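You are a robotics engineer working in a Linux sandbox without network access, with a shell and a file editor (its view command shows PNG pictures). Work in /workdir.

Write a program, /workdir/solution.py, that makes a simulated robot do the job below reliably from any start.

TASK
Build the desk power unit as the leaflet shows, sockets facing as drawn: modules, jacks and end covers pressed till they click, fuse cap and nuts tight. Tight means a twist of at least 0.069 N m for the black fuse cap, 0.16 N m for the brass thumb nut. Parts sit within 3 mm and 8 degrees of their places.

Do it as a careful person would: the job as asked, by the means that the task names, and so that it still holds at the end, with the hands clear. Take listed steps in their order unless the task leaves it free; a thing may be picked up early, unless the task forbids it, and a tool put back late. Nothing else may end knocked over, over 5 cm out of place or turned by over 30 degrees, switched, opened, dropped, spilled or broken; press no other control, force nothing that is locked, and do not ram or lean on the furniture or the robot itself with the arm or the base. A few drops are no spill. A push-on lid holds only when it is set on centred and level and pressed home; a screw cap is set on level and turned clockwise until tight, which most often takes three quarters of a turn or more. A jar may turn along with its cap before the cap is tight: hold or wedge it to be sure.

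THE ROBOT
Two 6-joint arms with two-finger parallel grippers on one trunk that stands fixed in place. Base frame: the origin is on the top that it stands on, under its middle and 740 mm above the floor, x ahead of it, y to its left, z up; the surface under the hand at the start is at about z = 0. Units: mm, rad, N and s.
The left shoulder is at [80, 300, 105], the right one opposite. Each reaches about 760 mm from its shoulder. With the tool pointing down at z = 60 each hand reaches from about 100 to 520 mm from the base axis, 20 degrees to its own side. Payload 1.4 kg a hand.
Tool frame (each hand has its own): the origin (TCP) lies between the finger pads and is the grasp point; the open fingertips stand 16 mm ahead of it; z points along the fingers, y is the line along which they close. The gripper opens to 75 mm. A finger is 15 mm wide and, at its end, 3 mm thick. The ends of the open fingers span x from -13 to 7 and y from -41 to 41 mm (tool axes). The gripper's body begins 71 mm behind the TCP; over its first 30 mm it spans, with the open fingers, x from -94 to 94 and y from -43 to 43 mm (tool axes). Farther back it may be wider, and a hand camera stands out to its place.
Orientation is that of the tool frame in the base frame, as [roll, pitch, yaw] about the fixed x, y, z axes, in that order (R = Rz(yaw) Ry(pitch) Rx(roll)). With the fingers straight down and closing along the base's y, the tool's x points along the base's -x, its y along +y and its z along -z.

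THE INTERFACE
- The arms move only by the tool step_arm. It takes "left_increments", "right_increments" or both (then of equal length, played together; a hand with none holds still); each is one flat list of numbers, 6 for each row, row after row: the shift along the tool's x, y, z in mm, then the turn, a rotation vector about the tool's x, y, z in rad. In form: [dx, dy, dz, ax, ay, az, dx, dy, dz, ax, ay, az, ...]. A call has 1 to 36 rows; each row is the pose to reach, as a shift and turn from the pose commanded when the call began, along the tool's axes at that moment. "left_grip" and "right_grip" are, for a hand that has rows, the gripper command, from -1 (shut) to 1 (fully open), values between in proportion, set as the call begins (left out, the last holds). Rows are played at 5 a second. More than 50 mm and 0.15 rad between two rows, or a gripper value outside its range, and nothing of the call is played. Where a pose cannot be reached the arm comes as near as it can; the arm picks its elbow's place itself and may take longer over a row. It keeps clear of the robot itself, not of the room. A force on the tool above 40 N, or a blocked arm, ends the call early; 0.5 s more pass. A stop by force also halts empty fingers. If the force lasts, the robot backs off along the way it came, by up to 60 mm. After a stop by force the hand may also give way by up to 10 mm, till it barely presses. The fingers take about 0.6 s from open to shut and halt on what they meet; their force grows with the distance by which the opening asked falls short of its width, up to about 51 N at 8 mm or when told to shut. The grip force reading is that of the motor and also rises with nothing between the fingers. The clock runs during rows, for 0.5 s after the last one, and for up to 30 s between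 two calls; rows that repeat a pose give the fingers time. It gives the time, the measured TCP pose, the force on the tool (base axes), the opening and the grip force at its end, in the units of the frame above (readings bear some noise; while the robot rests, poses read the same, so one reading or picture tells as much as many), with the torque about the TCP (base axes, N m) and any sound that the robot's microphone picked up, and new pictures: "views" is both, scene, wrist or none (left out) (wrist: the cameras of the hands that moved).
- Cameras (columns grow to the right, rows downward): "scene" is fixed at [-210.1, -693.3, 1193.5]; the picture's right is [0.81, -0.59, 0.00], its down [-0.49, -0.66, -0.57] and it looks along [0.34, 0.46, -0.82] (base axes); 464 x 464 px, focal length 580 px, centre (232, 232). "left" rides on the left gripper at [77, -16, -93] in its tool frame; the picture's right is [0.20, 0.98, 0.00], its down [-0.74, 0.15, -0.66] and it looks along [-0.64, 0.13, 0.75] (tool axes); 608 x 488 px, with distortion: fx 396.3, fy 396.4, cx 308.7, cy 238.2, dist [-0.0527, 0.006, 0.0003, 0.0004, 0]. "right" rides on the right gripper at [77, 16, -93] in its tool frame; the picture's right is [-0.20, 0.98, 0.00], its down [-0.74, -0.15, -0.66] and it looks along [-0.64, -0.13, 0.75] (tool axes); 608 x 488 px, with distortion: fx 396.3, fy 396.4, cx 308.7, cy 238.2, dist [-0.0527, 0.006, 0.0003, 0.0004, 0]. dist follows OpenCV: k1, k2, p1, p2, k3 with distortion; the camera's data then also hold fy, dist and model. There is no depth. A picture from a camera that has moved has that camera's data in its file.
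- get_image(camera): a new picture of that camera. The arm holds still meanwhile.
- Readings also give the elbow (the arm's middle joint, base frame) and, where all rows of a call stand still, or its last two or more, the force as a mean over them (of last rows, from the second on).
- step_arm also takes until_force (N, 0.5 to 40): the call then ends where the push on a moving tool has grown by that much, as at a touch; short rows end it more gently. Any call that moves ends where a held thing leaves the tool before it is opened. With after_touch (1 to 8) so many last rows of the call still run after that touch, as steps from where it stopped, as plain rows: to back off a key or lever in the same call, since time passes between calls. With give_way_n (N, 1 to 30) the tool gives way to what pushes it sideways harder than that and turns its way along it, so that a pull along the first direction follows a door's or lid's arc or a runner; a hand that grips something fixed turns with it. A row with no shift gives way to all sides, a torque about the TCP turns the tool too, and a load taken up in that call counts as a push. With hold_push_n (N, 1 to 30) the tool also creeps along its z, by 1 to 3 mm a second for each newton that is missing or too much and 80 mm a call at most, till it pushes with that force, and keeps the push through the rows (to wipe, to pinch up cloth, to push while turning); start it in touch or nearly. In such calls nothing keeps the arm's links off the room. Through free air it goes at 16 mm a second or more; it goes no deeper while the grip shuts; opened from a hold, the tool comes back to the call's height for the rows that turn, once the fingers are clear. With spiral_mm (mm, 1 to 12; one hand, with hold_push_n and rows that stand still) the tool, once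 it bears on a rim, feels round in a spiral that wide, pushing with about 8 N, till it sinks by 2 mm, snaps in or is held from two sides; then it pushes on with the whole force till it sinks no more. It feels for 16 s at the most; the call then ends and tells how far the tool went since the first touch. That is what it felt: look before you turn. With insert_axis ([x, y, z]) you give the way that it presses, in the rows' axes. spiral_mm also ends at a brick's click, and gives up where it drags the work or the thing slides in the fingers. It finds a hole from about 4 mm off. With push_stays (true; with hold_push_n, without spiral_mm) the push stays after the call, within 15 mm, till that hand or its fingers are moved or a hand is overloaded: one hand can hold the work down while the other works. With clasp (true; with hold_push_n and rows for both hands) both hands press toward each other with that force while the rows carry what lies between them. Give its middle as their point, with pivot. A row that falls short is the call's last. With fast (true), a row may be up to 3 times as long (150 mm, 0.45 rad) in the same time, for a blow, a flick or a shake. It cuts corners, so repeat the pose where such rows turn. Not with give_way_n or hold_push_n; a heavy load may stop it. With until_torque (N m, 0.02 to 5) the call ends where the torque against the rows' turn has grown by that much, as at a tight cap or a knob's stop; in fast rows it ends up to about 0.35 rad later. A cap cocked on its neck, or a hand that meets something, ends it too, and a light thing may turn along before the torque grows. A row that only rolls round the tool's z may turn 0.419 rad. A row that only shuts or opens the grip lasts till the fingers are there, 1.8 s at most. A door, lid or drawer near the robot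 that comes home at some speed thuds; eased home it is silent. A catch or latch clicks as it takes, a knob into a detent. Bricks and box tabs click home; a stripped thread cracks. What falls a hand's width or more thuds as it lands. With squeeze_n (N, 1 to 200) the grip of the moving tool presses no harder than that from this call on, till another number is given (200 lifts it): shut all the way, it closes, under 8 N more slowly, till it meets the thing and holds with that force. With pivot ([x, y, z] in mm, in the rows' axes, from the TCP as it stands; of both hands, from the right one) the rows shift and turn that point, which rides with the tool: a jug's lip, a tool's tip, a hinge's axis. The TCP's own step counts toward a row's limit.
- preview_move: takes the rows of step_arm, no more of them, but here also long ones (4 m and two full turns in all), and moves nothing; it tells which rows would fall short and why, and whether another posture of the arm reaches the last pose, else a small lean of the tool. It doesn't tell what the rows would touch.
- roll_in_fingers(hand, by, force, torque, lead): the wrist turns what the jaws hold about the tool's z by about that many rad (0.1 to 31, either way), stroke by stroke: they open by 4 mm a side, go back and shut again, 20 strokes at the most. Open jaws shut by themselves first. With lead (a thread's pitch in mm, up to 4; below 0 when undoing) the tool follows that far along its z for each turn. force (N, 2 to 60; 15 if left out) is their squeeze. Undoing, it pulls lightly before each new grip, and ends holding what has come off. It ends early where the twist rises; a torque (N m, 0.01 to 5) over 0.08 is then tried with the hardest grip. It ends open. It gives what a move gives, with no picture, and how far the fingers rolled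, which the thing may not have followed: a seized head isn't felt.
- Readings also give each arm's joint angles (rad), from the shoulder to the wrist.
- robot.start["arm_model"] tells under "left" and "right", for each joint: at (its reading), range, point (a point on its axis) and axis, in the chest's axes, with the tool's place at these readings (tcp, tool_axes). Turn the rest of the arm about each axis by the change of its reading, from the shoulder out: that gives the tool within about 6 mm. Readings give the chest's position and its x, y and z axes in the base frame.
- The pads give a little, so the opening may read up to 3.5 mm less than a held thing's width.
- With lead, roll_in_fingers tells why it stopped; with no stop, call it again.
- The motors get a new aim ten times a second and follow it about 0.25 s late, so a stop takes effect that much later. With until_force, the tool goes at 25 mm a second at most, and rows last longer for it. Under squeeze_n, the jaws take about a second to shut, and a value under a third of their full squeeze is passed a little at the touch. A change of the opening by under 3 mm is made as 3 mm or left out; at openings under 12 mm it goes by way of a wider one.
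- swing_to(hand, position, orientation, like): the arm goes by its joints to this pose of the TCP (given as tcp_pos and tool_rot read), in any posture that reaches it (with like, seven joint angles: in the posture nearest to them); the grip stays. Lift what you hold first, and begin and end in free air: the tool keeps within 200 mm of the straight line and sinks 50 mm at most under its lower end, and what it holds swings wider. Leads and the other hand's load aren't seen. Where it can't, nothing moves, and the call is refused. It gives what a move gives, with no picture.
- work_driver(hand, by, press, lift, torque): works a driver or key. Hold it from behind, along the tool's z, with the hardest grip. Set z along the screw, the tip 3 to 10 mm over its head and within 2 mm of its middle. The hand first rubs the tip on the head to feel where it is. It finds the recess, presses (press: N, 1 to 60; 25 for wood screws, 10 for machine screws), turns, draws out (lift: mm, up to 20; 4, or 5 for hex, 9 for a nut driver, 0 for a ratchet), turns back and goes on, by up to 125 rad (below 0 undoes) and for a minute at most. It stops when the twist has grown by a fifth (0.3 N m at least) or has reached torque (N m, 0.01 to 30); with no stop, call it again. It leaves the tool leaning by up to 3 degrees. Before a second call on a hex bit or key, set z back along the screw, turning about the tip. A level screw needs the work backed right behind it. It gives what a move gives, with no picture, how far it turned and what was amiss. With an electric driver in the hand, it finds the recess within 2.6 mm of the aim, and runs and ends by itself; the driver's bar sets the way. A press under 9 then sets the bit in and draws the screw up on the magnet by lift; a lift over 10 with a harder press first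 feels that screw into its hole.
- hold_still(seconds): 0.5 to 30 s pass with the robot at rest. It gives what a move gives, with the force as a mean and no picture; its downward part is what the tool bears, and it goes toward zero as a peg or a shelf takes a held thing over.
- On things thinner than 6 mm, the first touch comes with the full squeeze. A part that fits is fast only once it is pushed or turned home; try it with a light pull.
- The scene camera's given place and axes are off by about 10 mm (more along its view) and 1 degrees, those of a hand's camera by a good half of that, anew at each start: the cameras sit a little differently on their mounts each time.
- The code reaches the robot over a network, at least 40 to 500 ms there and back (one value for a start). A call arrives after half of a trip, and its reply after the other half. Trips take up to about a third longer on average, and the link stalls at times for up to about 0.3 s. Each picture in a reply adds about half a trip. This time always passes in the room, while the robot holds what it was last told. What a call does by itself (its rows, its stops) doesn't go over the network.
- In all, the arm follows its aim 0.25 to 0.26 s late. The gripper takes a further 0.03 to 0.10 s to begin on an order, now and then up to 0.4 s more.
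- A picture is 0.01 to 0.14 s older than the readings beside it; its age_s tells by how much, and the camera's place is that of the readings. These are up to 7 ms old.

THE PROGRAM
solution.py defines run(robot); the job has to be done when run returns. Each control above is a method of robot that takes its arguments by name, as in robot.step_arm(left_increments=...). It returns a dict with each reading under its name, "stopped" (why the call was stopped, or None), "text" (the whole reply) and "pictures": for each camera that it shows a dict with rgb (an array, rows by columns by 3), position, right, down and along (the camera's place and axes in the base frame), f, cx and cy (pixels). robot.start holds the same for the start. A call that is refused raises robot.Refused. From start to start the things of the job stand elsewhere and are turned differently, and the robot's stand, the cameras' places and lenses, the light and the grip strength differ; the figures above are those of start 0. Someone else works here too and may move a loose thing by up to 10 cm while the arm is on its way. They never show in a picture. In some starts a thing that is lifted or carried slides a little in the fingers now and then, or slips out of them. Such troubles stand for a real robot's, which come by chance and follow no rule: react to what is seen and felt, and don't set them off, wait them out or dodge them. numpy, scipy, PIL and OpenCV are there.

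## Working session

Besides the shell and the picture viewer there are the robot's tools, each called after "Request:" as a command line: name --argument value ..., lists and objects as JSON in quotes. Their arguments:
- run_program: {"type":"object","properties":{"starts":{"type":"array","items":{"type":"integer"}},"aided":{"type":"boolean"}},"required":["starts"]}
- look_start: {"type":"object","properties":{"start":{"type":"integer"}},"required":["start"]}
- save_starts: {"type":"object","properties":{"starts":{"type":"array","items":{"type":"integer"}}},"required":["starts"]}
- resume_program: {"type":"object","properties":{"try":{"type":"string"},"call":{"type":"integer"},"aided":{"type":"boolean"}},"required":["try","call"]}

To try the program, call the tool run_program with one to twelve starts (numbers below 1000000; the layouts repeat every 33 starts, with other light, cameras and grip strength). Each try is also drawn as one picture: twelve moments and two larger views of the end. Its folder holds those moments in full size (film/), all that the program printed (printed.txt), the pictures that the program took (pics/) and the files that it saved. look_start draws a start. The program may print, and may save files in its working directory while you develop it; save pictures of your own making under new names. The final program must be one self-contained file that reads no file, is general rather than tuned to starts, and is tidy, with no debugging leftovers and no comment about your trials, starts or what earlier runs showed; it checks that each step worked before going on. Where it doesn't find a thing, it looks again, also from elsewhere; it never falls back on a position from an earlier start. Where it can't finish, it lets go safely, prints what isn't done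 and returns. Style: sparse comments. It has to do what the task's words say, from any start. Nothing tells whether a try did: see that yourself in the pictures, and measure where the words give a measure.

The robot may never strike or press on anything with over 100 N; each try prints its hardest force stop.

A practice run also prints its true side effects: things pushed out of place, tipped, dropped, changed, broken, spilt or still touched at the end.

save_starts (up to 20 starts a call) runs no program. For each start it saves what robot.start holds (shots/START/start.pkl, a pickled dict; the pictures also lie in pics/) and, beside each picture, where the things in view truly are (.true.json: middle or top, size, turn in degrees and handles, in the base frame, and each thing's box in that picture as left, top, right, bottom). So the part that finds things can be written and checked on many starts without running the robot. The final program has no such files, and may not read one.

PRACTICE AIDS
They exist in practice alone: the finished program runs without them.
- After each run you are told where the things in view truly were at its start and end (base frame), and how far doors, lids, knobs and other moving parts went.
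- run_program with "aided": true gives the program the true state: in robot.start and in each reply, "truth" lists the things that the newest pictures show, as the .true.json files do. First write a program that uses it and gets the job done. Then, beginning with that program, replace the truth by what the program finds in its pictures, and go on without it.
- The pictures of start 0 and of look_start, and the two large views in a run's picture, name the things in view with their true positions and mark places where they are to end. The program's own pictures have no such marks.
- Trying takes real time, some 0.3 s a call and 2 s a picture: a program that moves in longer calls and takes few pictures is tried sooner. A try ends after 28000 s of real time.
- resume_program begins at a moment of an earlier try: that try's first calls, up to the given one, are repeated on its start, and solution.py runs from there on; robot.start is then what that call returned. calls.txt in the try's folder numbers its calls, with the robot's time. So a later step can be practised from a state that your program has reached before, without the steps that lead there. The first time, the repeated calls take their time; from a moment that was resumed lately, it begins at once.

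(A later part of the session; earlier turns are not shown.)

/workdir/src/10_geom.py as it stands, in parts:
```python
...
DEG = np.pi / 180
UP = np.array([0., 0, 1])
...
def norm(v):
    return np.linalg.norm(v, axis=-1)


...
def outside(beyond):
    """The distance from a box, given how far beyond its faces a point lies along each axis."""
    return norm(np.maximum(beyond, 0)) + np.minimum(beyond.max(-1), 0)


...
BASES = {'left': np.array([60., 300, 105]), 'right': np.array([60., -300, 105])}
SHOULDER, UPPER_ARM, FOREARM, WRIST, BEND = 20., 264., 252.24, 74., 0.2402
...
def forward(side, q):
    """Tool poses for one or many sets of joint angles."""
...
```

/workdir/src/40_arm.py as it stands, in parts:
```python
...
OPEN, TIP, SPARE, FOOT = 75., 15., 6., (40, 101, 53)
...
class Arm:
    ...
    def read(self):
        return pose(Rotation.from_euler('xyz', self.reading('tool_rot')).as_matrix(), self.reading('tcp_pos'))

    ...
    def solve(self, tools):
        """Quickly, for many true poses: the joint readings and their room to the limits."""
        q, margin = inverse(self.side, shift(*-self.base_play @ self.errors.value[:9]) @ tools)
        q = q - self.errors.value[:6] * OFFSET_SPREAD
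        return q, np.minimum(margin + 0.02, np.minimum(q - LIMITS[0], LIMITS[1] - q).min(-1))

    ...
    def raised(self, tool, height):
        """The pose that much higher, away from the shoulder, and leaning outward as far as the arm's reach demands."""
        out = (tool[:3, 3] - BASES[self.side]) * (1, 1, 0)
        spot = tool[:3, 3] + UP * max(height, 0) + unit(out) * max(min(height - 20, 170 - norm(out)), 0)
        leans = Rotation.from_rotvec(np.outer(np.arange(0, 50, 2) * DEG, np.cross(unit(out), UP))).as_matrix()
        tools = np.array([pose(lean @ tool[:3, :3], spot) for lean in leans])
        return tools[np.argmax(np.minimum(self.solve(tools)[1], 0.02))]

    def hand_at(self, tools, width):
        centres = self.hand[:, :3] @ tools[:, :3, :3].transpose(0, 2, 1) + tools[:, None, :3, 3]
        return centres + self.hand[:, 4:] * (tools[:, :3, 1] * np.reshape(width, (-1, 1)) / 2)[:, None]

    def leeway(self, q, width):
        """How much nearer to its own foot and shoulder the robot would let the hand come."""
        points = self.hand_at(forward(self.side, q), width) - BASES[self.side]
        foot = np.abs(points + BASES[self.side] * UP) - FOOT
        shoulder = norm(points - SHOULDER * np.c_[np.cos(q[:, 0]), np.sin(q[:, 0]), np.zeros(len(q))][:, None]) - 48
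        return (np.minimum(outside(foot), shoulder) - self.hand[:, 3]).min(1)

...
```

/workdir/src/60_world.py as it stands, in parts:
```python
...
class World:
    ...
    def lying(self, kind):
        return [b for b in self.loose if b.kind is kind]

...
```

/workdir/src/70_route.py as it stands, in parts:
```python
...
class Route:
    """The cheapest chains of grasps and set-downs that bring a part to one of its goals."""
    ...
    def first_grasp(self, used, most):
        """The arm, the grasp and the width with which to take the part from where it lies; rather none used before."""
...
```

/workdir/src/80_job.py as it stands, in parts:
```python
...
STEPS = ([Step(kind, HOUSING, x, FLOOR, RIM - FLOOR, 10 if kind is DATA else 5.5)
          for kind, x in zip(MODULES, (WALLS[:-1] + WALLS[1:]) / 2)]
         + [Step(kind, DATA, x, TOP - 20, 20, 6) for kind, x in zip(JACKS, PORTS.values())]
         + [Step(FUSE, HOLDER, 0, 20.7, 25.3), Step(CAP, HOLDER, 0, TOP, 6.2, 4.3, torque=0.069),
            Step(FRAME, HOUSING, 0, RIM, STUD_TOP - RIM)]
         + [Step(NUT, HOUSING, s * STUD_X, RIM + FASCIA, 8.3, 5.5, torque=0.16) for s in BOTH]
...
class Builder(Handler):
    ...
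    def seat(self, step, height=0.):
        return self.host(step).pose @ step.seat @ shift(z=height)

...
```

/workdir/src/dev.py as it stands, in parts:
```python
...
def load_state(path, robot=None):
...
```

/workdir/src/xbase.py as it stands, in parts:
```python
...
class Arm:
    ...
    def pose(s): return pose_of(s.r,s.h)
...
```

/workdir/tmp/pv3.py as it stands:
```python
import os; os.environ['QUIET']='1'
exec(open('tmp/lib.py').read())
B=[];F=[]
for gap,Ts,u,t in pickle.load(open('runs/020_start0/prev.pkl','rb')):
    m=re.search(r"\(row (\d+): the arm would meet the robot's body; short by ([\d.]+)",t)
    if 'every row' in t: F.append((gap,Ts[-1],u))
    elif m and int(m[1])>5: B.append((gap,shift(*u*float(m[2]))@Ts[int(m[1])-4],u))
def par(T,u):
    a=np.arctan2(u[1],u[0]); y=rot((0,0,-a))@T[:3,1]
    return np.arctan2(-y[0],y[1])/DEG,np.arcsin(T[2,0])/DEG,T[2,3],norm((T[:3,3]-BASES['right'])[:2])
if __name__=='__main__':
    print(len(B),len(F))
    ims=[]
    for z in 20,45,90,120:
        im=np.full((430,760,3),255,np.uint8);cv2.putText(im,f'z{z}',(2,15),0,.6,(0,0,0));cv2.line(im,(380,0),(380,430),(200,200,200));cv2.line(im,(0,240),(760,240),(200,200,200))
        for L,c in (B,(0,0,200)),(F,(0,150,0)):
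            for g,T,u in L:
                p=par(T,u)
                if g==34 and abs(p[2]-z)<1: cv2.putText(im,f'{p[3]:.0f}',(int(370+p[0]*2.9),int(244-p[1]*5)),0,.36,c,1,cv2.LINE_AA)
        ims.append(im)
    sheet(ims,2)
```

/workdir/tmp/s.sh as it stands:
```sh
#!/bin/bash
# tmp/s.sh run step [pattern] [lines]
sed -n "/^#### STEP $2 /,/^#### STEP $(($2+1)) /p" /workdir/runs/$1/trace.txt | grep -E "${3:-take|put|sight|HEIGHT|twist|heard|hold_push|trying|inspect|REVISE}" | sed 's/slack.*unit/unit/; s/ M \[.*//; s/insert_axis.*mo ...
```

```bash
cd /workdir; cat src/35_colour.py; cat src/x11.py src/x8.py src/x7.py
```

```text
# ---------------------------------------------------------------- colours

HIDDEN, BARE, SHADE, DARK, DULL, LIGHT = range(6)
HUES = dict(red=15, orange=39, yellow=80, green=180, blue=250, purple=320)
CHROMA = np.array([[-0.5, 1, -0.5], [1, 0, -1]], np.float32)


def misfits():
    """How badly each paint goes with each label of a pixel."""
    names = ['hidden', 'top', 'shade', 'dark', 'dull', 'light', *HUES]
    cost = np.array([[float(name not in (paint, 'hidden')) for name in names] for paint in PAINTS])
    for paints, row in (('finger black', (0, 0.35, 0.7)), ('hole', (0, 0.6, 0.9)), ('white', (0.8, 0.25, 0)),
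                        ('grey', (0.3, 0, 0.3)), ('metal', (0.2, 0, 0)), ('slate', (0, 0, 0.5))):
        cost[[PAINTS.index(paint) for paint in paints.split()], DARK:LIGHT + 1] = row
    for paints, row in ('orange wood', (0, 0.4)), ('yellow brass', (0.4, 0)):
        cost[[PAINTS.index(paint) for paint in paints.split()], LIGHT + 2:LIGHT + 4] = row
    cost[[PAINTS.index(paint) for paint in 'top black hole slate grey metal'.split()], SHADE] = 0
    return cost


MISFIT = misfits()


def chroma(rgb):
    return cv2.transform(cv2.log(cv2.GaussianBlur(np.float32(rgb), (0, 0), 0.9) + 8), CHROMA)


def spread_from(values, mask, width):
    """A smooth field through the values under the mask."""
    small = cv2.resize(np.float32(np.dstack([values * mask, mask])), None, fx=1 / 8, fy=1 / 8,
                       interpolation=cv2.INTER_AREA)
    small = cv2.GaussianBlur(small, (0, 0), width / 8) + 0.01 * small.mean((0, 1))
    return cv2.resize(small[..., 0] / (small[..., 1] + 1e-9), mask.shape[::-1])


def top_tone(views):
    """The top's own greenness and warmth in one camera."""
    samples = np.vstack([chroma(view.rgb)[:300:6, ::6].reshape(-1, 2) for view in views])
    tone = np.array([np.quantile(samples[:, 0], 0.85), np.median(samples[:, 1])])
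    for _ in range(5):
        tone = np.median(samples[np.abs(samples[:, 0] - tone[0]) < 0.03], 0)
    return np.float32(tone)


def label(view, tone):
    """Sorts the pixels of a view by colour. Shadows keep the top's tone, and glare changes it only gradually."""
    green, warm = cv2.split(chroma(view.rgb) - tone)
    hidden = view.cover([(shape, view.pose @ at) for shape, at in view.hand], 4)
    hidden[:2] = hidden[-2:] = hidden[:, :2] = hidden[:, -2:] = True
    plain = (np.abs(warm) < 0.2) & (green < 0.12) & ~hidden
    bare = plain & (green > -0.04)
    value = np.float32(view.rgb[..., 1])
    level = spread_from(value, bare, 30)
    for _ in range(2):
        bare = plain & (green > np.minimum(spread_from(green, bare, 20), 0) * (value > 0.8 * level) - 0.04)
    rgb = np.float32(view.rgb) * np.exp(np.linalg.pinv(CHROMA) @ np.float32((0.09, -0.08) - tone))
    hue, saturation, peak = cv2.split(cv2.cvtColor(rgb, cv2.COLOR_RGB2HSV))
    labels = np.where(saturation * peak > 0.25 * peak + 5, LIGHT + 1 + np.digitize(hue, list(HUES.values())) % len(HUES),
                      DARK + (value > 0.55 * level) * 1 + (value > 1.1 * level))
    labels = np.where(cv2.medianBlur(np.uint8(bare), 3), BARE + (value < 0.75 * level) + (value < 0.47 * level), labels)
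    labels[hidden] = HIDDEN
    view.labels = np.uint8(labels)


class Blob:
    """A patch of one view that is not the bare top."""
    AROUND = spins(16)[:, :2, 0]

    def __init__(self, view, pixels, rim):
        self.view, self.middle = view, pixels.mean(0)
        self.alone = np.isin(rim, (BARE, SHADE)).mean()
        self.shares = np.bincount(view.label_at(pixels), minlength=MISFIT.shape[1]) / len(pixels)
        self.extent = (pixels @ self.AROUND.T).max(0)
        self.pixels = pixels[::len(pixels) // 60 + 1]
        ray = view.rays(self.middle)
        self.steep, self.range = -ray[2], norm(view.on_level(self.middle, 12) - view.eye)
        self.size = np.sqrt(len(pixels) * (ray @ view.pose[:3, 2]) ** 3) * self.range / view.focal[0]
        self.height = np.clip(self.size / 3.2, 7, 20)
        self.merit = self.alone ** 3 * np.sqrt(max(self.steep, 0)) / self.range

    @property
    def spot(self):
        return self.view.on_level(self.middle, self.height)

    def guesses(self, kind):
        """Poses in which a thing of this kind has about the blob's outline, each with its misfit in mm."""
        if self.shares @ MISFIT[np.unique(kind.shape.paints)].min(0) > 0.55:
            return []
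        found, yaws = [], spins(48)
        for number, rest in enumerate(kind.rests):
            twins = len(kind.twins) if abs(rest[2, 2]) > 0.9 else 1
            spot = self.view.on_level(self.middle, apply(rest, kind.shape.centre)[2])
            poses = shift(*spot[:2]) @ yaws[:len(yaws) // twins] @ rest
            points = kind.shape.points @ poses[:, :3, :3].transpose(0, 2, 1) + poses[:, None, :3, 3]
            miss = self.extent - (self.view.project(points) @ self.AROUND.T).max(1)
            slope = self.AROUND @ (self.view.project(spot + np.eye(3)[:2]) - self.view.project(spot)).T
            step = miss @ np.linalg.pinv(slope).T
            misfit = np.sqrt(((miss - step @ slope.T) ** 2).mean(1)) * self.range / self.view.focal[0]
            for k in np.flatnonzero((misfit <= np.roll(misfit, 1)) & (misfit <= np.roll(misfit, -1))):
                found.append((misfit[k], Body(kind, shift(*step[k]) @ poses[k])))
        return found


def blobs(view, labels, by_colour=False):
    masks = [labels > SHADE]
    if by_colour:
        masks += [labels == DARK, (labels > SHADE) & (labels <= LIGHT)] + [labels == LIGHT + 1 + k for k in range(len(HUES))]
    found = []
    for mask in masks:
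        _, numbers, boxes, _ = cv2.connectedComponentsWithStats(cv2.morphologyEx(np.uint8(mask), cv2.MORPH_OPEN, disc(1)))
        for number, (x, y, w, h, area) in enumerate(boxes[1:], 1):
            if area > 60:
                x0, y0 = max(x - 5, 0), max(y - 5, 0)
                window = np.s_[y0:y + h + 5, x0:x + w + 5]
                own = np.uint8(numbers[window] == number)
                rim = labels[window][cv2.dilate(own, disc(5)) > cv2.dilate(own, disc(3))]
                blob = Blob(view, np.argwhere(own)[:, ::-1] + (x0, y0), np.r_[rim, HIDDEN])
                if 10 < blob.size < 100 and blob.steep > 0.4 and blob.range < 750 and blob.alone > 0.25 and all(
                        np.abs(blob.extent - other.extent).max() > 2.5 for other in found):
                    found.append(blob)
    return found




_travel0, _dropped, _rng = Mover.travel, set(), np.random.default_rng(5)
def _clumsy(self, arm, tool, *a, **k):
    key = len(self.world.built)
    if arm.held and key not in _dropped and _rng.random() < 0.7:
        way = self.way(arm, inverse(arm.side, arm.aim(tool))[0])
        spots = (arm.tools(way) @ arm.hold @ np.r_[arm.held.shape.centre, 1])[:, :3] * (1, 1, 0)
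        ok = np.flatnonzero(self.world.openness(spots, arm.held) > 12)
        if arm.held.kind is FRAME: ok = [1, 2]
        if len(ok):
            _dropped.add(key)
            self.play(arm, paced([arm.command, *forward(arm.side, way[:_rng.choice(ok) + 1])]))
            print('leant: forced drop at', (arm.tool @ arm.hold)[:3, 3].round())
            self.wait(arm, 4, min(self.width + 15, 75)); self.wait(arm, 5, 0)
            raise Failed('the held thing left the tool')
    return _travel0(self, arm, tool, *a, **k)
Mover.travel = _clumsy


def run(robot):
    with Log():
        b = Builder(Tap(robot))
        print('views', len(b.survey())); summary(b); checkpoint(b, 'survey')
        go(b)


def run(robot):
    with Log():
        go(resume(robot), int(open('/workdir/tmp/last.txt').read()))


def run(robot):
    with Log():
        b = Builder(Tap(robot))
        print('views', len(b.survey())); summary(b); checkpoint(b, 'survey')
        go(b)
```

```bash
cd /workdir; tmp/s.sh 037_start315 12 . 40 260; du -sh runs bak shots; df -h . | tail -1
```

```text
#### STEP 12 purple jack
 take purple jack at [ 118. -364. 7.] up 0.0 right tilt 30 w 17 cost 5.4 via [[152.0, -553.0], [160.0, -540.0]]
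 474 travel r [ 145. -371. 63.] miss [ 1. -1.3 0.5]
 474 look r unit 0.00 [ 282.1 -151.7 -90.2]
 474 inspect purple jack True [ 0. 0.05 -0.01 0.18 -0. -0. ] purple jack 1.32
 [475] right hand out of reach, approached as far as the arm can: row 5 (row 5: the arm would meet the robot's body; short by 3.0 mm and 0.0 rad)
trying again: the right hand fell short
 477 glide [ 168.9 -389.5 102.3] miss [ 0.4 1.8 -2.2] [ 0. 0.1 -0.1] F [-2.7, -0.2, -1.0]
 take purple jack at [ 118. -363. 7.] up 0.0 right tilt 30 w 17 cost 5.9 via [[152.0, -553.0], [160.0, -540.0]]
 478 travel r [ 144. -372. 64.] miss [-1.1 -1.6 1.6]
 478 look r unit 0.00 [ 282.1 -151.7 -90.2]
 478 inspect purple jack True [ 0. -0. -0. 0. 0. -0.] purple jack 1.3
 [479] right hand out of reach, approached as far as the arm can: row 5 (row 5: the arm would meet the robot's body; short by 4.0 mm and 0.0 rad)
trying again: the right hand fell short
 [481] right hand out of reach, approached as far as the arm can: row 1 (row 1: the arm would meet the robot's body; short by 4.0 mm and 0.0 rad)
trying again: the right hand fell short
 [483] right hand out of reach, approached as far as the arm can: row 1 (row 1: the arm would meet the robot's body; short by 4.0 mm and 0.0 rad)
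trying again: the right hand fell short
 [485] right hand out of reach, approached as far as the arm can: row 1 (row 1: the arm would meet the robot's body; short by 6.0 mm and 0.0 rad)
trying again: the right hand fell short
 487 glide [ 170.4 -386.6 104.4] miss [0.8 1.8 0.1] [ 0.3 0.1 -0.5] F [-2.6, 0.4, -1.7]
 take purple jack at [ 118. -363. 7.] up 0.0 right tilt 30 w 31 cost 6.9 via [[160.0, -556.0], [160.0, -540.0]]
 488 travel r [ 135. -386. 64.] miss [-2.2 -0.3 2. ]
 488 look r unit 0.89 [ 282.1 -152. -90.2]
 488 inspect purple jack True [ 0. 0. 0. 0. 0. -0.] purple jack 1.36
 [489] right hand out of reach, approached as far as the arm can: row 4 (row 4: the arm would meet the robot's body; short by 10.0 mm and 0.0 rad)
trying again: the right hand fell short
 491 glide [ 151. -404.6 104.1] miss [-0.2 -2.1 -0.9] [ 0.3 -0.1 -0.3] F [-0.3, 1.7, -1.1]
 take purple jack at [ 118. -363. 7.] up 0.0 right tilt 30 w 17 cost 6.9 via [[152.0, -553.0], [160.0, -540.0]]
 492 travel r [ 146. -370. 63.] miss [1. 0.1 0.6]
 492 look r unit 0.00 [ 282.1 -152. -90.2]
 492 inspect purple jack True [ 0. -0. -0. -0.02 0. 0. ] purple jack 1.35
 [493] right hand out of reach, approached as far as the arm can: row 5 (row 5: the arm would meet the robot's body; short by 6.0 mm and 0.0 rad)
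trying again: the right hand fell short
 495 glide [ 168.2 -386.8 104.3] miss [-0.3 1.7 -1.2] [-0.1 0.1 -0.3] F [-2.6, 0.0, -0.2]
 take purple jack at [ 118. -363. 7.] up 0.0 right tilt 30 w 31 cost 7.8 via [[160.0, -556.0], [160.0, -540.0]]
 496 travel r [ 137. -387. 64.] miss [-0.8 -1. 1.6]
 496 look r unit 0.88 [ 282.2 -152.4 -90.1]
 496 inspect purple jack True [ 0. 0.01 0.01 0.03 0. -0. ] purple jack 1.34
 [497] right hand out of reach, approached as far as the arm can: row 4 (row 4: the arm would meet the robot's body; short by 10.0 mm and 0.0 rad)
2.9G	runs
736K	bak
119M	shots
/dev/vda        252G  4.7G   77G   6% /
```

```bash
cd /workdir; cat tmp/a4.py; grep -n "" runs/037_start315/calls.txt | sed -n '478,486p' | cut -c1-400
```

```text
exec(open('/workdir/tmp/lib.py').read())
run=sys.argv[1]; n=int(sys.argv[2]); side=sys.argv[3]
L={e[0]:e for e in read_log('/workdir/runs/'+run)}
cks=sorted(int(f.split('_')[-1][:-4]) for f in glob.glob(f'/workdir/runs/{run}/ck_*'))
b=at_call(run,max(c for c in cks if c<n),n-1); a=b.rig.arms[side=='right']; w=b.world
rows=np.array(L[n][2][side+'_increments']).reshape(-1,6)
P=np.array([a.read@from_twist(r) for r in rows]+[pose_of(L[n][3],side)]); q=inverse(side,P)[0]
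print(np.c_[np.arange(1,len(q)+1),P[:,:3,3].round(),(q/DEG).round(),b.world.room(a,q,a.gap),b.lowest(a,q)][-9:])
print(L[n-1][3]['time_s'],L[n][3]['time_s'],'far',w.far)
pts,rad=a.spheres(q[-2:],a.gap)
for P in pts:
    x,y,z=P.T
    ins=at_cells(w.inside,P-np.clip(z,0,260)[:,None]*(LEAFLET_SLANT,0,0))
    for nm,v in dict(ins=ins-rad,back=x+55+np.maximum(z-220,0)*3-rad,stand=w.distance(P,[w.stand],99)-rad,bod=w.distance(P,w.bodies,99)-rad).items():
        i=np.argmin(v); print(nm,v[i].round(1),P[i].round(),rad[i].round(),end=' | ')
    print()
im=plan_view(w)
for p,r in zip(pts[-1],rad):
    c=cells(p); cv2.circle(im,(int(CELLS[1]-1-c[1]-40),int(CELLS[0]-1-c[0]-50)),int(r/CELL),(255,255,0),1)
cv2.imwrite('/workdir/tmp/n.png',im)
478:478 1258.0 s step_arm
479:479 1260.5 s step_arm
480:480 1261.7 s step_arm
481:481 1262.5 s step_arm
482:482 1263.7 s step_arm
483:483 1264.6 s step_arm
484:484 1265.8 s step_arm
485:485 1266.6 s step_arm
486:486 1267.8 s step_arm
```

```bash
cd /workdir; cat > tmp/c1.py <<'E'
exec(open('/workdir/tmp/lib.py').read())
b=load_state('/workdir/runs/037_start315/ck_473.pkl'); w=b.world
step=STEPS[12]; body=w.lying(step.kind)[0]
r=Route(w,b.rig.arms,body,b.seat(step,step.inside)@step.kind.twins,step.lean)
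used=[]
for i in range(4):
    arm,g,wd=r.first_grasp(used,99); used.append((arm,g))
    t=body.pose@g
    for h in (0,3,6,12,22):
        q=arm.solve(arm.raised(t,h)[None])[0]
        P=arm.hand_at(forward(arm.side,q),wd+12)-BASES[arm.side]
        foot=outside(np.abs(P+BASES[arm.side]*UP)-FOOT)-arm.hand[:,3]
        sh=norm(P-SHOULDER*np.c_[np.cos(q[:,0]),np.sin(q[:,0]),0][:,None])-48-arm.hand[:,3]
        print(h,arm.leeway(q,wd).round(1),foot.min().round(1),arm.hand[np.argmin(foot)].round(),sh.min().round(1),arm.hand[np.argmin(sh)].round(),(q/DEG).round())
E
python3 tmp/c1.py; grep -l "robot's body" runs/*/trace.txt | head -20; ls tmp | head -150 | tr '\n' ' '; grep -n "preview" src/*.py | head
```

```text
 take purple jack at [ 118. -364.    7.] up 0.0 right tilt 30 w 17 cost 5.4 via [[152.0, -553.0], [160.0, -540.0]]
0 [2.9] 1.4 [ 7.  9. 15.  0.  1.] 0.3 [  7.  27. -62.   2.   1.] [[  5.  -4. 146.  64. -15.  27.]]
3 [2.6] 1.4 [ 7.  9. 15.  0.  1.] -1.1 [  7.  27. -62.   2.   1.] [[  5.  -4. 146.  65. -15.  27.]]
6 [1.9] 1.4 [ 7.  9. 15.  0.  1.] -2.4 [  7.  27. -62.   2.   1.] [[  5.  -5. 146.  66. -15.  27.]]
12 [0.] 1.5 [ 7.  9. 15.  0.  1.] -4.5 [  7.  27. -62.   2.   1.] [[  5.  -6. 145.  68. -15.  27.]]
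22 [-0.9] 3.0 [ 7.  9. 15.  0.  1.] -5.8 [  7.  27. -49.   2.   1.] [[  5.  -7. 143.  71. -15.  28.]]
 take purple jack at [ 118. -364.    7.] up 0.0 right tilt 30 w 17 cost 6.4 via [[152.0, -553.0], [160.0, -540.0]]
0 [2.9] 1.4 [ 7.  9. 15.  0.  1.] 0.3 [  7.  27. -62.   2.   1.] [[  5.  -4. 146.  64. -15.  27.]]
3 [2.6] 1.4 [ 7.  9. 15.  0.  1.] -1.1 [  7.  27. -62.   2.   1.] [[  5.  -4. 146.  65. -15.  27.]]
6 [1.9] 1.4 [ 7.  9. 15.  0.  1.] -2.4 [  7.  27. -62.   2.   1.] [[  5.  -5. 146.  66. -15.  27.]]
12 [0.] 1.5 [ 7.  9. 15.  0.  1.] -4.5 [  7.  27. -62.   2.   1.] [[  5.  -6. 145.  68. -15.  27.]]
22 [-0.9] 3.0 [ 7.  9. 15.  0.  1.] -5.8 [  7.  27. -49.   2.   1.] [[  5.  -7. 143.  71. -15.  28.]]
 take purple jack at [ 118. -364.    7.] up 0.0 right tilt 30 w 31 cost 7.1 via [[152.0, -553.0], [160.0, -540.0]]
0 [-2.2] -7.1 [ 7. -9. 15.  0. -1.] 3.5 [ 71.  22. -61.   5.   0.] [[-50.   9. 134.  68.   2.  -3.]]
3 [-2.2] -7.1 [ 7. -9. 15.  0. -1.] 3.9 [ 71.  22. -61.   5.   0.] [[-50.   8. 134.  69.   2.  -3.]]
6 [-2.2] -7.1 [ 7. -9. 15.  0. -1.] 4.6 [ 71.  22. -61.   5.   0.] [[-50.   8. 134.  70.   2.  -3.]]
12 [-2.2] -7.1 [ 7. -9. 15.  0. -1.] 6.2 [ 71.  22. -61.   5.   0.] [[-50.   7. 133.  71.   2.  -3.]]
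22 [-0.8] -5.7 [ 7. -9. 15.  0. -1.] 11.7 [ 71.  22. -61.   5.   0.] [[-50.   6. 131.  74.   2.  -4.]]
 take purple jack at [ 118. -364.    7.] up 0.0 right tilt 30 w 17 cost 7.4 via [[152.0, -553.0], [160.0, -540.0]]
0 [2.9] 1.4 [ 7.  9. 15.  0.  1.] 0.3 [  7.  27. -62.   2.   1.] [[  5.  -4. 146.  64. -15.  27.]]
3 [2.6] 1.4 [ 7.  9. 15.  0.  1.] -1.1 [  7.  27. -62.   2.   1.] [[  5.  -4. 146.  65. -15.  27.]]
6 [1.9] 1.4 [ 7.  9. 15.  0.  1.] -2.4 [  7.  27. -62.   2.   1.] [[  5.  -5. 146.  66. -15.  27.]]
12 [0.] 1.5 [ 7.  9. 15.  0.  1.] -4.5 [  7.  27. -62.   2.   1.] [[  5.  -6. 145.  68. -15.  27.]]
22 [-0.9] 3.0 [ 7.  9. 15.  0.  1.] -5.8 [  7.  27. -49.   2.   1.] [[  5.  -7. 143.  71. -15.  28.]]
runs/016_start17/trace.txt
runs/016_start5/trace.txt
runs/018_start11/trace.txt
runs/025_start132/trace.txt
runs/029_start251/trace.txt
runs/030_start279/trace.txt
runs/037_start315/trace.txt
a.py a1.py a2.py a3.py a4.py a5.py a6.py ak.py b1.py b10.py b11.py b2.py b3.py b4.py b5.py b6.py b7.py b8.py b9.py ba.py ba_D.pkl bl.py bl2.py bump.py c1.py cap.py ck crop.py dims.py drops.py dry.py dry.txt dry2.py dry3.py dump.py e1.py e2.py e3.py e4.py e5.py ed.py err.pkl f1.py f2.py fing.py fit1.pkl fit2.pkl g.py j.py last.txt lf.py lib.py ls.py m.png m1.png m2.png maps.py mc.py mos.py mos0.png mos1.png mos2.png mounts.pkl n.png near.py o1 o1.txt o2 o2.txt oa.txt ob.txt oc.py odd.py p1.py p2.py p3.py p4.py p5.py pic.py ps.txt pv.py pv2.py pv3.py pv4.py pv5.py pv6.py pv7.py q1.py q2.py q3.py q4.py resume.txt s.sh s0 s11 s17 scene0.png scene1.png scene2.png scene3.png sl sl.py st1.py st2.py stud.py sub.py sv.py sv0.pkl sv1.pkl sv11.pkl sv3.pkl t.sh taps.py tr.py truth.pkl u.sh v.py w0.py w1.pkl w1.py w2.pkl w2.py w2_old.pkl z1.py 
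```

```bash
cd /workdir; cat src/x9.py; cat tmp/pv7.py; ls -la runs/*/pv* runs/*/*.json runs/*/*.npy 2>/dev/null | head; grep -n "BASES\b" src/10_geom.py; grep -h "robot's body" runs/0{16,18,25,29,30}*/trace.txt | cut -c1-200 | head -20
```

```text
def run(robot):
  with Log():
    b = resume(robot); step = STEPS[14]; rng = np.random.default_rng(0)
    arm, goal = b.fetch(step.kind, b.seat(step, step.inside) @ step.kind.twins[::2], step.lean)
    twin = inv(b.seat(step, step.catch)) @ b.arc(arm, step, step.catch, inv(arm.hold), arm.held)[8] @ arm.hold
    def tool(h, tap, yaw=0): return b.seat(step, h) @ shift(*tap) @ turn(z=yaw) @ twin @ inv(arm.hold)
    b.travel(arm, arm.raised(tool(step.entry, (0, 0)), 16), views='wrist'); b.sight(arm, step)
    for trial in range(30):
        mode = 'ABCDE'[trial % 5]; a = trial // 5 * 1.05; tap = np.array([.3, .4]) + 1.0 * np.array([np.cos(a), np.sin(a)])
        b.glide(arm, tool(step.entry + 7, tap)); b.settle(arm, tool(step.entry + 7, tap), 1.2)
        b.glide(arm, tool(step.entry + 2, tap), tool(step.entry - 1.5, tap), stride=3, views='wrist')
        h0 = b.sight(arm, step); p0 = (inv(b.seat(step)) @ arm.tool @ arm.hold)[:3, 3]; t = b.rig.reply['time_s']
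        k = np.arange(1, 35); r = np.interp(k, (0, 26, 34), (0.5, 2.5, 0)); off = np.c_[np.cos(k * 1.05), np.sin(k * 1.05)] * r[:, None]
        yaw = -0.13 * np.abs((k + 8.5) % 17 - 8.5)
        if h0 > 5.5:
            if mode in 'ABC':
                rows = [arm.aim(tool(step.entry - (2.5 if mode == 'B' else 1.3), tap + o * (1.4 if mode == 'C' else 1), y * (mode != 'C'))) for o, y in zip(off, yaw)]
                b.play(arm, rows + rows[-1:], views='wrist')
            else:
                axis = -arm.tool[2, :3]
                b.rig.step({arm: [arm.command] * 6}, hold_push_n=4, spiral_mm=3 if mode == 'D' else 6, insert_axis=axis.tolist(), views='wrist')
                arm.command = arm.read @ shift(*3 * axis)
            b.sight(arm, step)
        print('RESULT', mode, p0.round(1), (inv(b.seat(step)) @ arm.tool @ arm.hold)[:3, 3].round(1), round(b.rig.reply['time_s'] - t), tw(b.world.built[0].pose)[[0, 1, 5]].round(1), arm.reading('wrist_force'))
        b.glide(arm, arm.tool @ arm.hold @ turn(z=0.3) @ inv(arm.hold))
        b.glide(arm, shift(z=8) @ arm.tool)
__name__='x'
exec(open('tmp/pv3.py').read())
from scipy.optimize import least_squares
G=np.array([b[0] for b in B]);T=np.array([b[1] for b in B]);Q=inverse('right',T)[0]
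T0=shift(*-BASES['right']*(1,1,0))@T;TY=np.array([turn(z=-q[0]) for q in Q])@T0
def sd(p,c,h): d=np.abs(p-c)-h; return norm(np.maximum(d,0))+np.minimum(d.max(-1),0)
def DD(S):
  P=S[:,:3]+np.outer(S[:,4],(0,1,0))*(G[:,None,None]-12)/2
  A,Y=(P@M[:,:3,:3].transpose(0,2,1)+M[:,None,:3,3] for M in(T0,TY))
  return (np.minimum(sd(A,0,(40,101,53)),norm(Y-(20,0,105))-48)-S[:,3]).min(1)
rest=DD(np.array([tuple(r) for r in SPHERES[SPHERES[:,4]!=0]]+[(x,y,-84,17,0) for x in range(-80,1,20) for y in (-24,0,24)]+[(-44,0,z,42,0) for z in(-125,-165)]))
for x0 in ([84,17,-106,18,76,17,-84,14],[86,7,-104,14,82,27,-104,14,82,17,-82,12],[86,7,-104,14,82,27,-104,14,86,7,-86,10,82,27,-86,10]):
  def E(x): return np.minimum(rest,DD(np.c_[x.reshape(-1,4),np.zeros(len(x)//4)]))
  x=least_squares(lambda x:np.r_[E(x),(x-x0)*.3],x0,loss='soft_l1',f_scale=2).x;e=E(x)
  print(x.round(),np.abs(e).mean().round(2),np.percentile(e[e<rest],[1,5,25,75,95,99]).round(),np.percentile(e,[1,5,25,75,95,99]).round())
for b in (25,0,-122),(55,0,-122),(25,8,-115),(55,12,-115):
  print(b,np.percentile(DD(np.array([[*b,0,0.]])),[0,1,3]).round())
114:BASES = {'left': np.array([60., 300, 105]), 'right': np.array([60., -300, 105])}
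122:    steps = (shift(*BASES[side]) @ turn(z=q[0]), shift(SHOULDER) @ turn(y=q[1]),
138:    M[:, :3, 3] = BASES[side] + np.c_[r * np.cos(a[0]), r * np.sin(a[0]), z] + M[:, :3, :3] @ WRIST_TO_TCP
145:    w = M[..., :3, 3] - R @ WRIST_TO_TCP - BASES[side]
   [275] left hand out of reach, approached as far as the arm can: row 3 (row 3: the arm would meet the robot's body; short by 8.0 mm and 0.0 rad)
   [124] left hand out of reach, approached as far as the arm can: row 1 (row 1: the arm would meet the robot's body; short by 3.0 mm and 0.0 rad)
   [190] left hand out of reach, approached as far as the arm can: row 3 (row 3: the arm would meet the robot's body; short by 7.0 mm and 0.0 rad) | hardest press of base, trunk or arm so far: 38 N
   [198] left hand out of reach, approached as far as the arm can: row 5 (row 5: the arm would meet the robot's body; short by 5.0 mm and 0.0 rad) | hardest press of base, trunk or arm so far: 38 N
   [613] right hand out of reach, approached as far as the arm can: row 5 (row 5: the arm would meet the robot's body; short by 25.0 mm and 0.087 rad)
   [614] right hand out of reach, approached as far as the arm can: row 1 (row 1: the arm would meet the robot's body; short by 4.0 mm and 0.017 rad)
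   [618] right hand out of reach, approached as far as the arm can: row 6 (row 6: the arm would meet the robot's body; short by 5.0 mm and 0.0 rad)
   [619] right hand out of reach, approached as far as the arm can: row 1 (row 1: the arm would meet the robot's body; short by 3.0 mm and 0.0 rad)
   [620] right hand out of reach, approached as far as the arm can: row 1 (row 1: the arm would meet the robot's body; short by 4.0 mm and 0.0 rad)
   [621] right hand out of reach, approached as far as the arm can: row 1 (row 1: the arm would meet the robot's body; short by 3.0 mm and 0.0 rad)
   [624] right hand out of reach, approached as far as the arm can: row 4 (row 4: the arm would meet the robot's body; short by 1.0 mm and 0.07 rad)
   [625] right hand out of reach, approached as far as the arm can: row 1 (row 1: the arm would meet the robot's body; short by 5.0 mm and 0.052 rad)
   [626] right hand out of reach, approached as far as the arm can: row 2 (row 2: the arm would meet the robot's body; short by 2.0 mm and 0.105 rad)
   [627] right hand out of reach, approached as far as the arm can: row 1 (row 1: the arm would meet the robot's body; short by 5.0 mm and 0.017 rad)
   [629] right hand out of reach, approached as far as the arm can: row 4 (row 4: the arm would meet the robot's body; short by 5.0 mm and 0.0 rad)
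   [632] right hand out of reach, approached as far as the arm can: row 5 (row 5: the arm would meet the robot's body; short by 5.0 mm and 0.052 rad)
   [633] right hand out of reach, approached as far as the arm can: row 1 (row 1: the arm would meet the robot's body; short by 5.0 mm and 0.017 rad)
   [634] right hand out of reach, approached as far as the arm can: row 2 (row 2: the arm would meet the robot's body; short by 1.0 mm and 0.105 rad)
   [635] right hand out of reach, approached as far as the arm can: row 1 (row 1: the arm would meet the robot's body; short by 5.0 mm and 0.052 rad)
   [637] right hand out of reach, approached as far as the arm can: row 4 (row 4: the arm would meet the robot's body; short by 6.0 mm and 0.0 rad)
```

```bash
cd /workdir; ls runs/037_start30[02] | grep -v jpg | tr '\n' ' '; tmp/s.sh 037_start302 4 "take|put|trying|inspect|REVISE|leant|GIV|heard" 50 220; tmp/s.sh 037_start300 13 "take|put|trying|inspect|REVISE|leant|GIV|heard" 40 220
```

```text
runs/037_start300: calls.txt ck_121.pkl ck_149.pkl ck_180.pkl ck_197.pkl ck_249.pkl ck_27.pkl ck_294.pkl ck_331.pkl ck_374.pkl ck_460.pkl ck_497.pkl ck_533.pkl ck_79.pkl ck_97.pkl film.png printed.txt solution.py trace.txt  runs/037_start302: calls.txt ck_130.pkl ck_24.pkl ck_46.pkl ck_66.pkl ck_93.pkl film.png printed.txt solution.py trace.txt  132 REVISE -charger module[325. 512. 11.] +charger module[325. 512. 11.]
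 138 REVISE -charger module[324. 512. 11.] +charger module[324. 512. 11.]
 139 REVISE -number module[ 296. -288. 11.] +number module[ 297. -288. 11.]
 143 REVISE -charger module[324. 511. 11.] +charger module[324. 512. 11.]
 146 REVISE -charger module[324. 511. 11.] +charger module[324. 512. 11.]
trying again: the white socket is nowhere to be seen
 155 REVISE -charger module[380. 229. 20.] +charger module[380. 229. 20.]
 157 REVISE -charger module[324. 512. 11.] +charger module[325. 511. 11.]
 168 REVISE -charger module[325. 512. 11.] +charger module[325. 512. 11.]
 173 REVISE -charger module[325. 512. 11.] +charger module[325. 512. 11.]
 175 REVISE -charger module[325. 512. 11.] +charger module[325. 512. 11.]
trying again: the white socket is nowhere to be seen
 180 REVISE -charger module[325. 511. 11.] +charger module[325. 511. 11.]
 184 REVISE -charger module[325. 511. 11.] +charger module[324. 512. 11.]
 191 REVISE -charger module[324. 512. 11.] +charger module[325. 511. 11.]
 199 REVISE -charger module[379. 230. 20.] +charger module[377. 230. 20.]
trying again: the white socket is nowhere to be seen
 202 REVISE -charger module[377. 230. 20.] +charger module[377. 230. 20.]
 203 REVISE -charger module[324. 511. 11.] +charger module[324. 511. 11.]
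 207 REVISE -charger module[377. 230. 20.] +charger module[377. 230. 20.]
 208 REVISE -data module[ 172. -108. 20.] +data module[ 172. -107. 20.]
 214 REVISE -charger module[324. 511. 11.] +charger module[324. 512. 11.]
 219 REVISE -charger module[324. 512. 11.] +charger module[324. 512. 11.]
trying again: the white socket is nowhere to be seen
 225 REVISE -charger module[324. 512. 11.] +charger module[324. 512. 11.]
 227 REVISE -red socket[502. 274. 20.] +red socket[502. 274. 20.]
 230 REVISE -charger module[324. 512. 11.] +charger module[324. 512. 11.]
 239 REVISE -charger module[325. 512. 11.] +charger module[324. 512. 11.]
 247 REVISE -charger module[324. 512. 11.] +charger module[324. 512. 11.]
trying again: the white socket is nowhere to be seen
 254 REVISE -charger module[324. 512. 11.] +charger module[324. 512. 11.]
 264 REVISE -charger module[325. 512. 11.] +charger module[324. 512. 11.]
 266 REVISE +end cover[ -58. -154. 29.]
 267 REVISE -end cover[357. 413. 9.] -charger module[324. 512. 11.] +end cover[357. 413. 9.] +charger module[324. 512. 11.]
 268 REVISE -end cover[503. 378. 9.] +end cover[503. 378. 9.]
trying again: the white socket is nowhere to be seen
 273 REVISE -end cover[356. 413. 9.] -charger module[325. 513. 11.] +end cover[356. 413. 9.] +charger module[324. 512. 11.]
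 275 REVISE -charger module[324. 512. 11.] +charger module[324. 512. 11.]
 276 REVISE -end cover[356. 413. 9.] -charger module[324. 512. 11.] +end cover[356. 413. 9.] +charger module[324. 512. 11.]
 277 REVISE -end cover[ -58. -153. 29.]
 283 REVISE -charger module[324. 513. 11.] +charger module[324. 512. 11.]
 292 REVISE -charger module[324. 512. 11.] +charger module[324. 512. 11.]
trying again: the white socket is nowhere to be seen
 297 REVISE -charger module[377. 230. 20.] +charger module[381. 230. 20.]
 299 REVISE -charger module[324. 512. 11.] +charger module[324. 512. 11.]
 311 REVISE -charger module[324. 512. 11.] +charger module[324. 512. 11.]
 315 REVISE -wooden block[ 525. -274. 8.] +wooden block[ 525. -274. 8.]
trying again: the white socket is nowhere to be seen
 320 REVISE -charger module[378. 229. 20.] +charger module[377. 231. 20.]
 323 REVISE -charger module[324. 512. 11.] +charger module[324. 512. 11.]
 take fuse at [ 537. -167. 21.] up 1.0 right tilt -15 w 6 cost 2.8 via [[140.0, -60.0]]
 535 inspect fuse True [-0.01 0.01 0. 0. 0. 0.99] fuse 1.17
 put [140. -60. 0.] up 1.0 tipped 0 tilt -15
 take fuse at [140. -60. 16.] up 1.0 left tilt 0 w 6 cost 0.0 via []
 544 inspect fuse True [0.01 0.02 0. 0. 0. 1.03] fuse 0.84
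leant: forced drop at [141. -62. 80.]
trying again: the held thing left the tool
trying again: the fuse is nowhere to be seen
trying again: the fuse is nowhere to be seen
trying again: the fuse is nowhere to be seen
trying again: the fuse is nowhere to be seen
trying again: the fuse is nowhere to be seen
trying again: the fuse is nowhere to be seen
 697 REVISE -thumb nut[ 411. -241. 7.] +thumb nut[ 411. -241. 7.]
trying again: the fuse is nowhere to be seen
trying again: the fuse is nowhere to be seen
 752 REVISE -thumb nut[ 467. -384. 7.]
 762 REVISE +thumb nut[ 467. -385. 7.]
trying again: the fuse is nowhere to be seen
 771 REVISE -thumb nut[ 466. -385. 7.] +thumb nut[ 466. -385. 7.]
trying again: the fuse is nowhere to be seen
 791 REVISE -thumb nut[ 467. -385. 7.]
 796 REVISE +thumb nut[ 466. -385. 7.]
GIVING UP the fuse is nowhere to be seen
```

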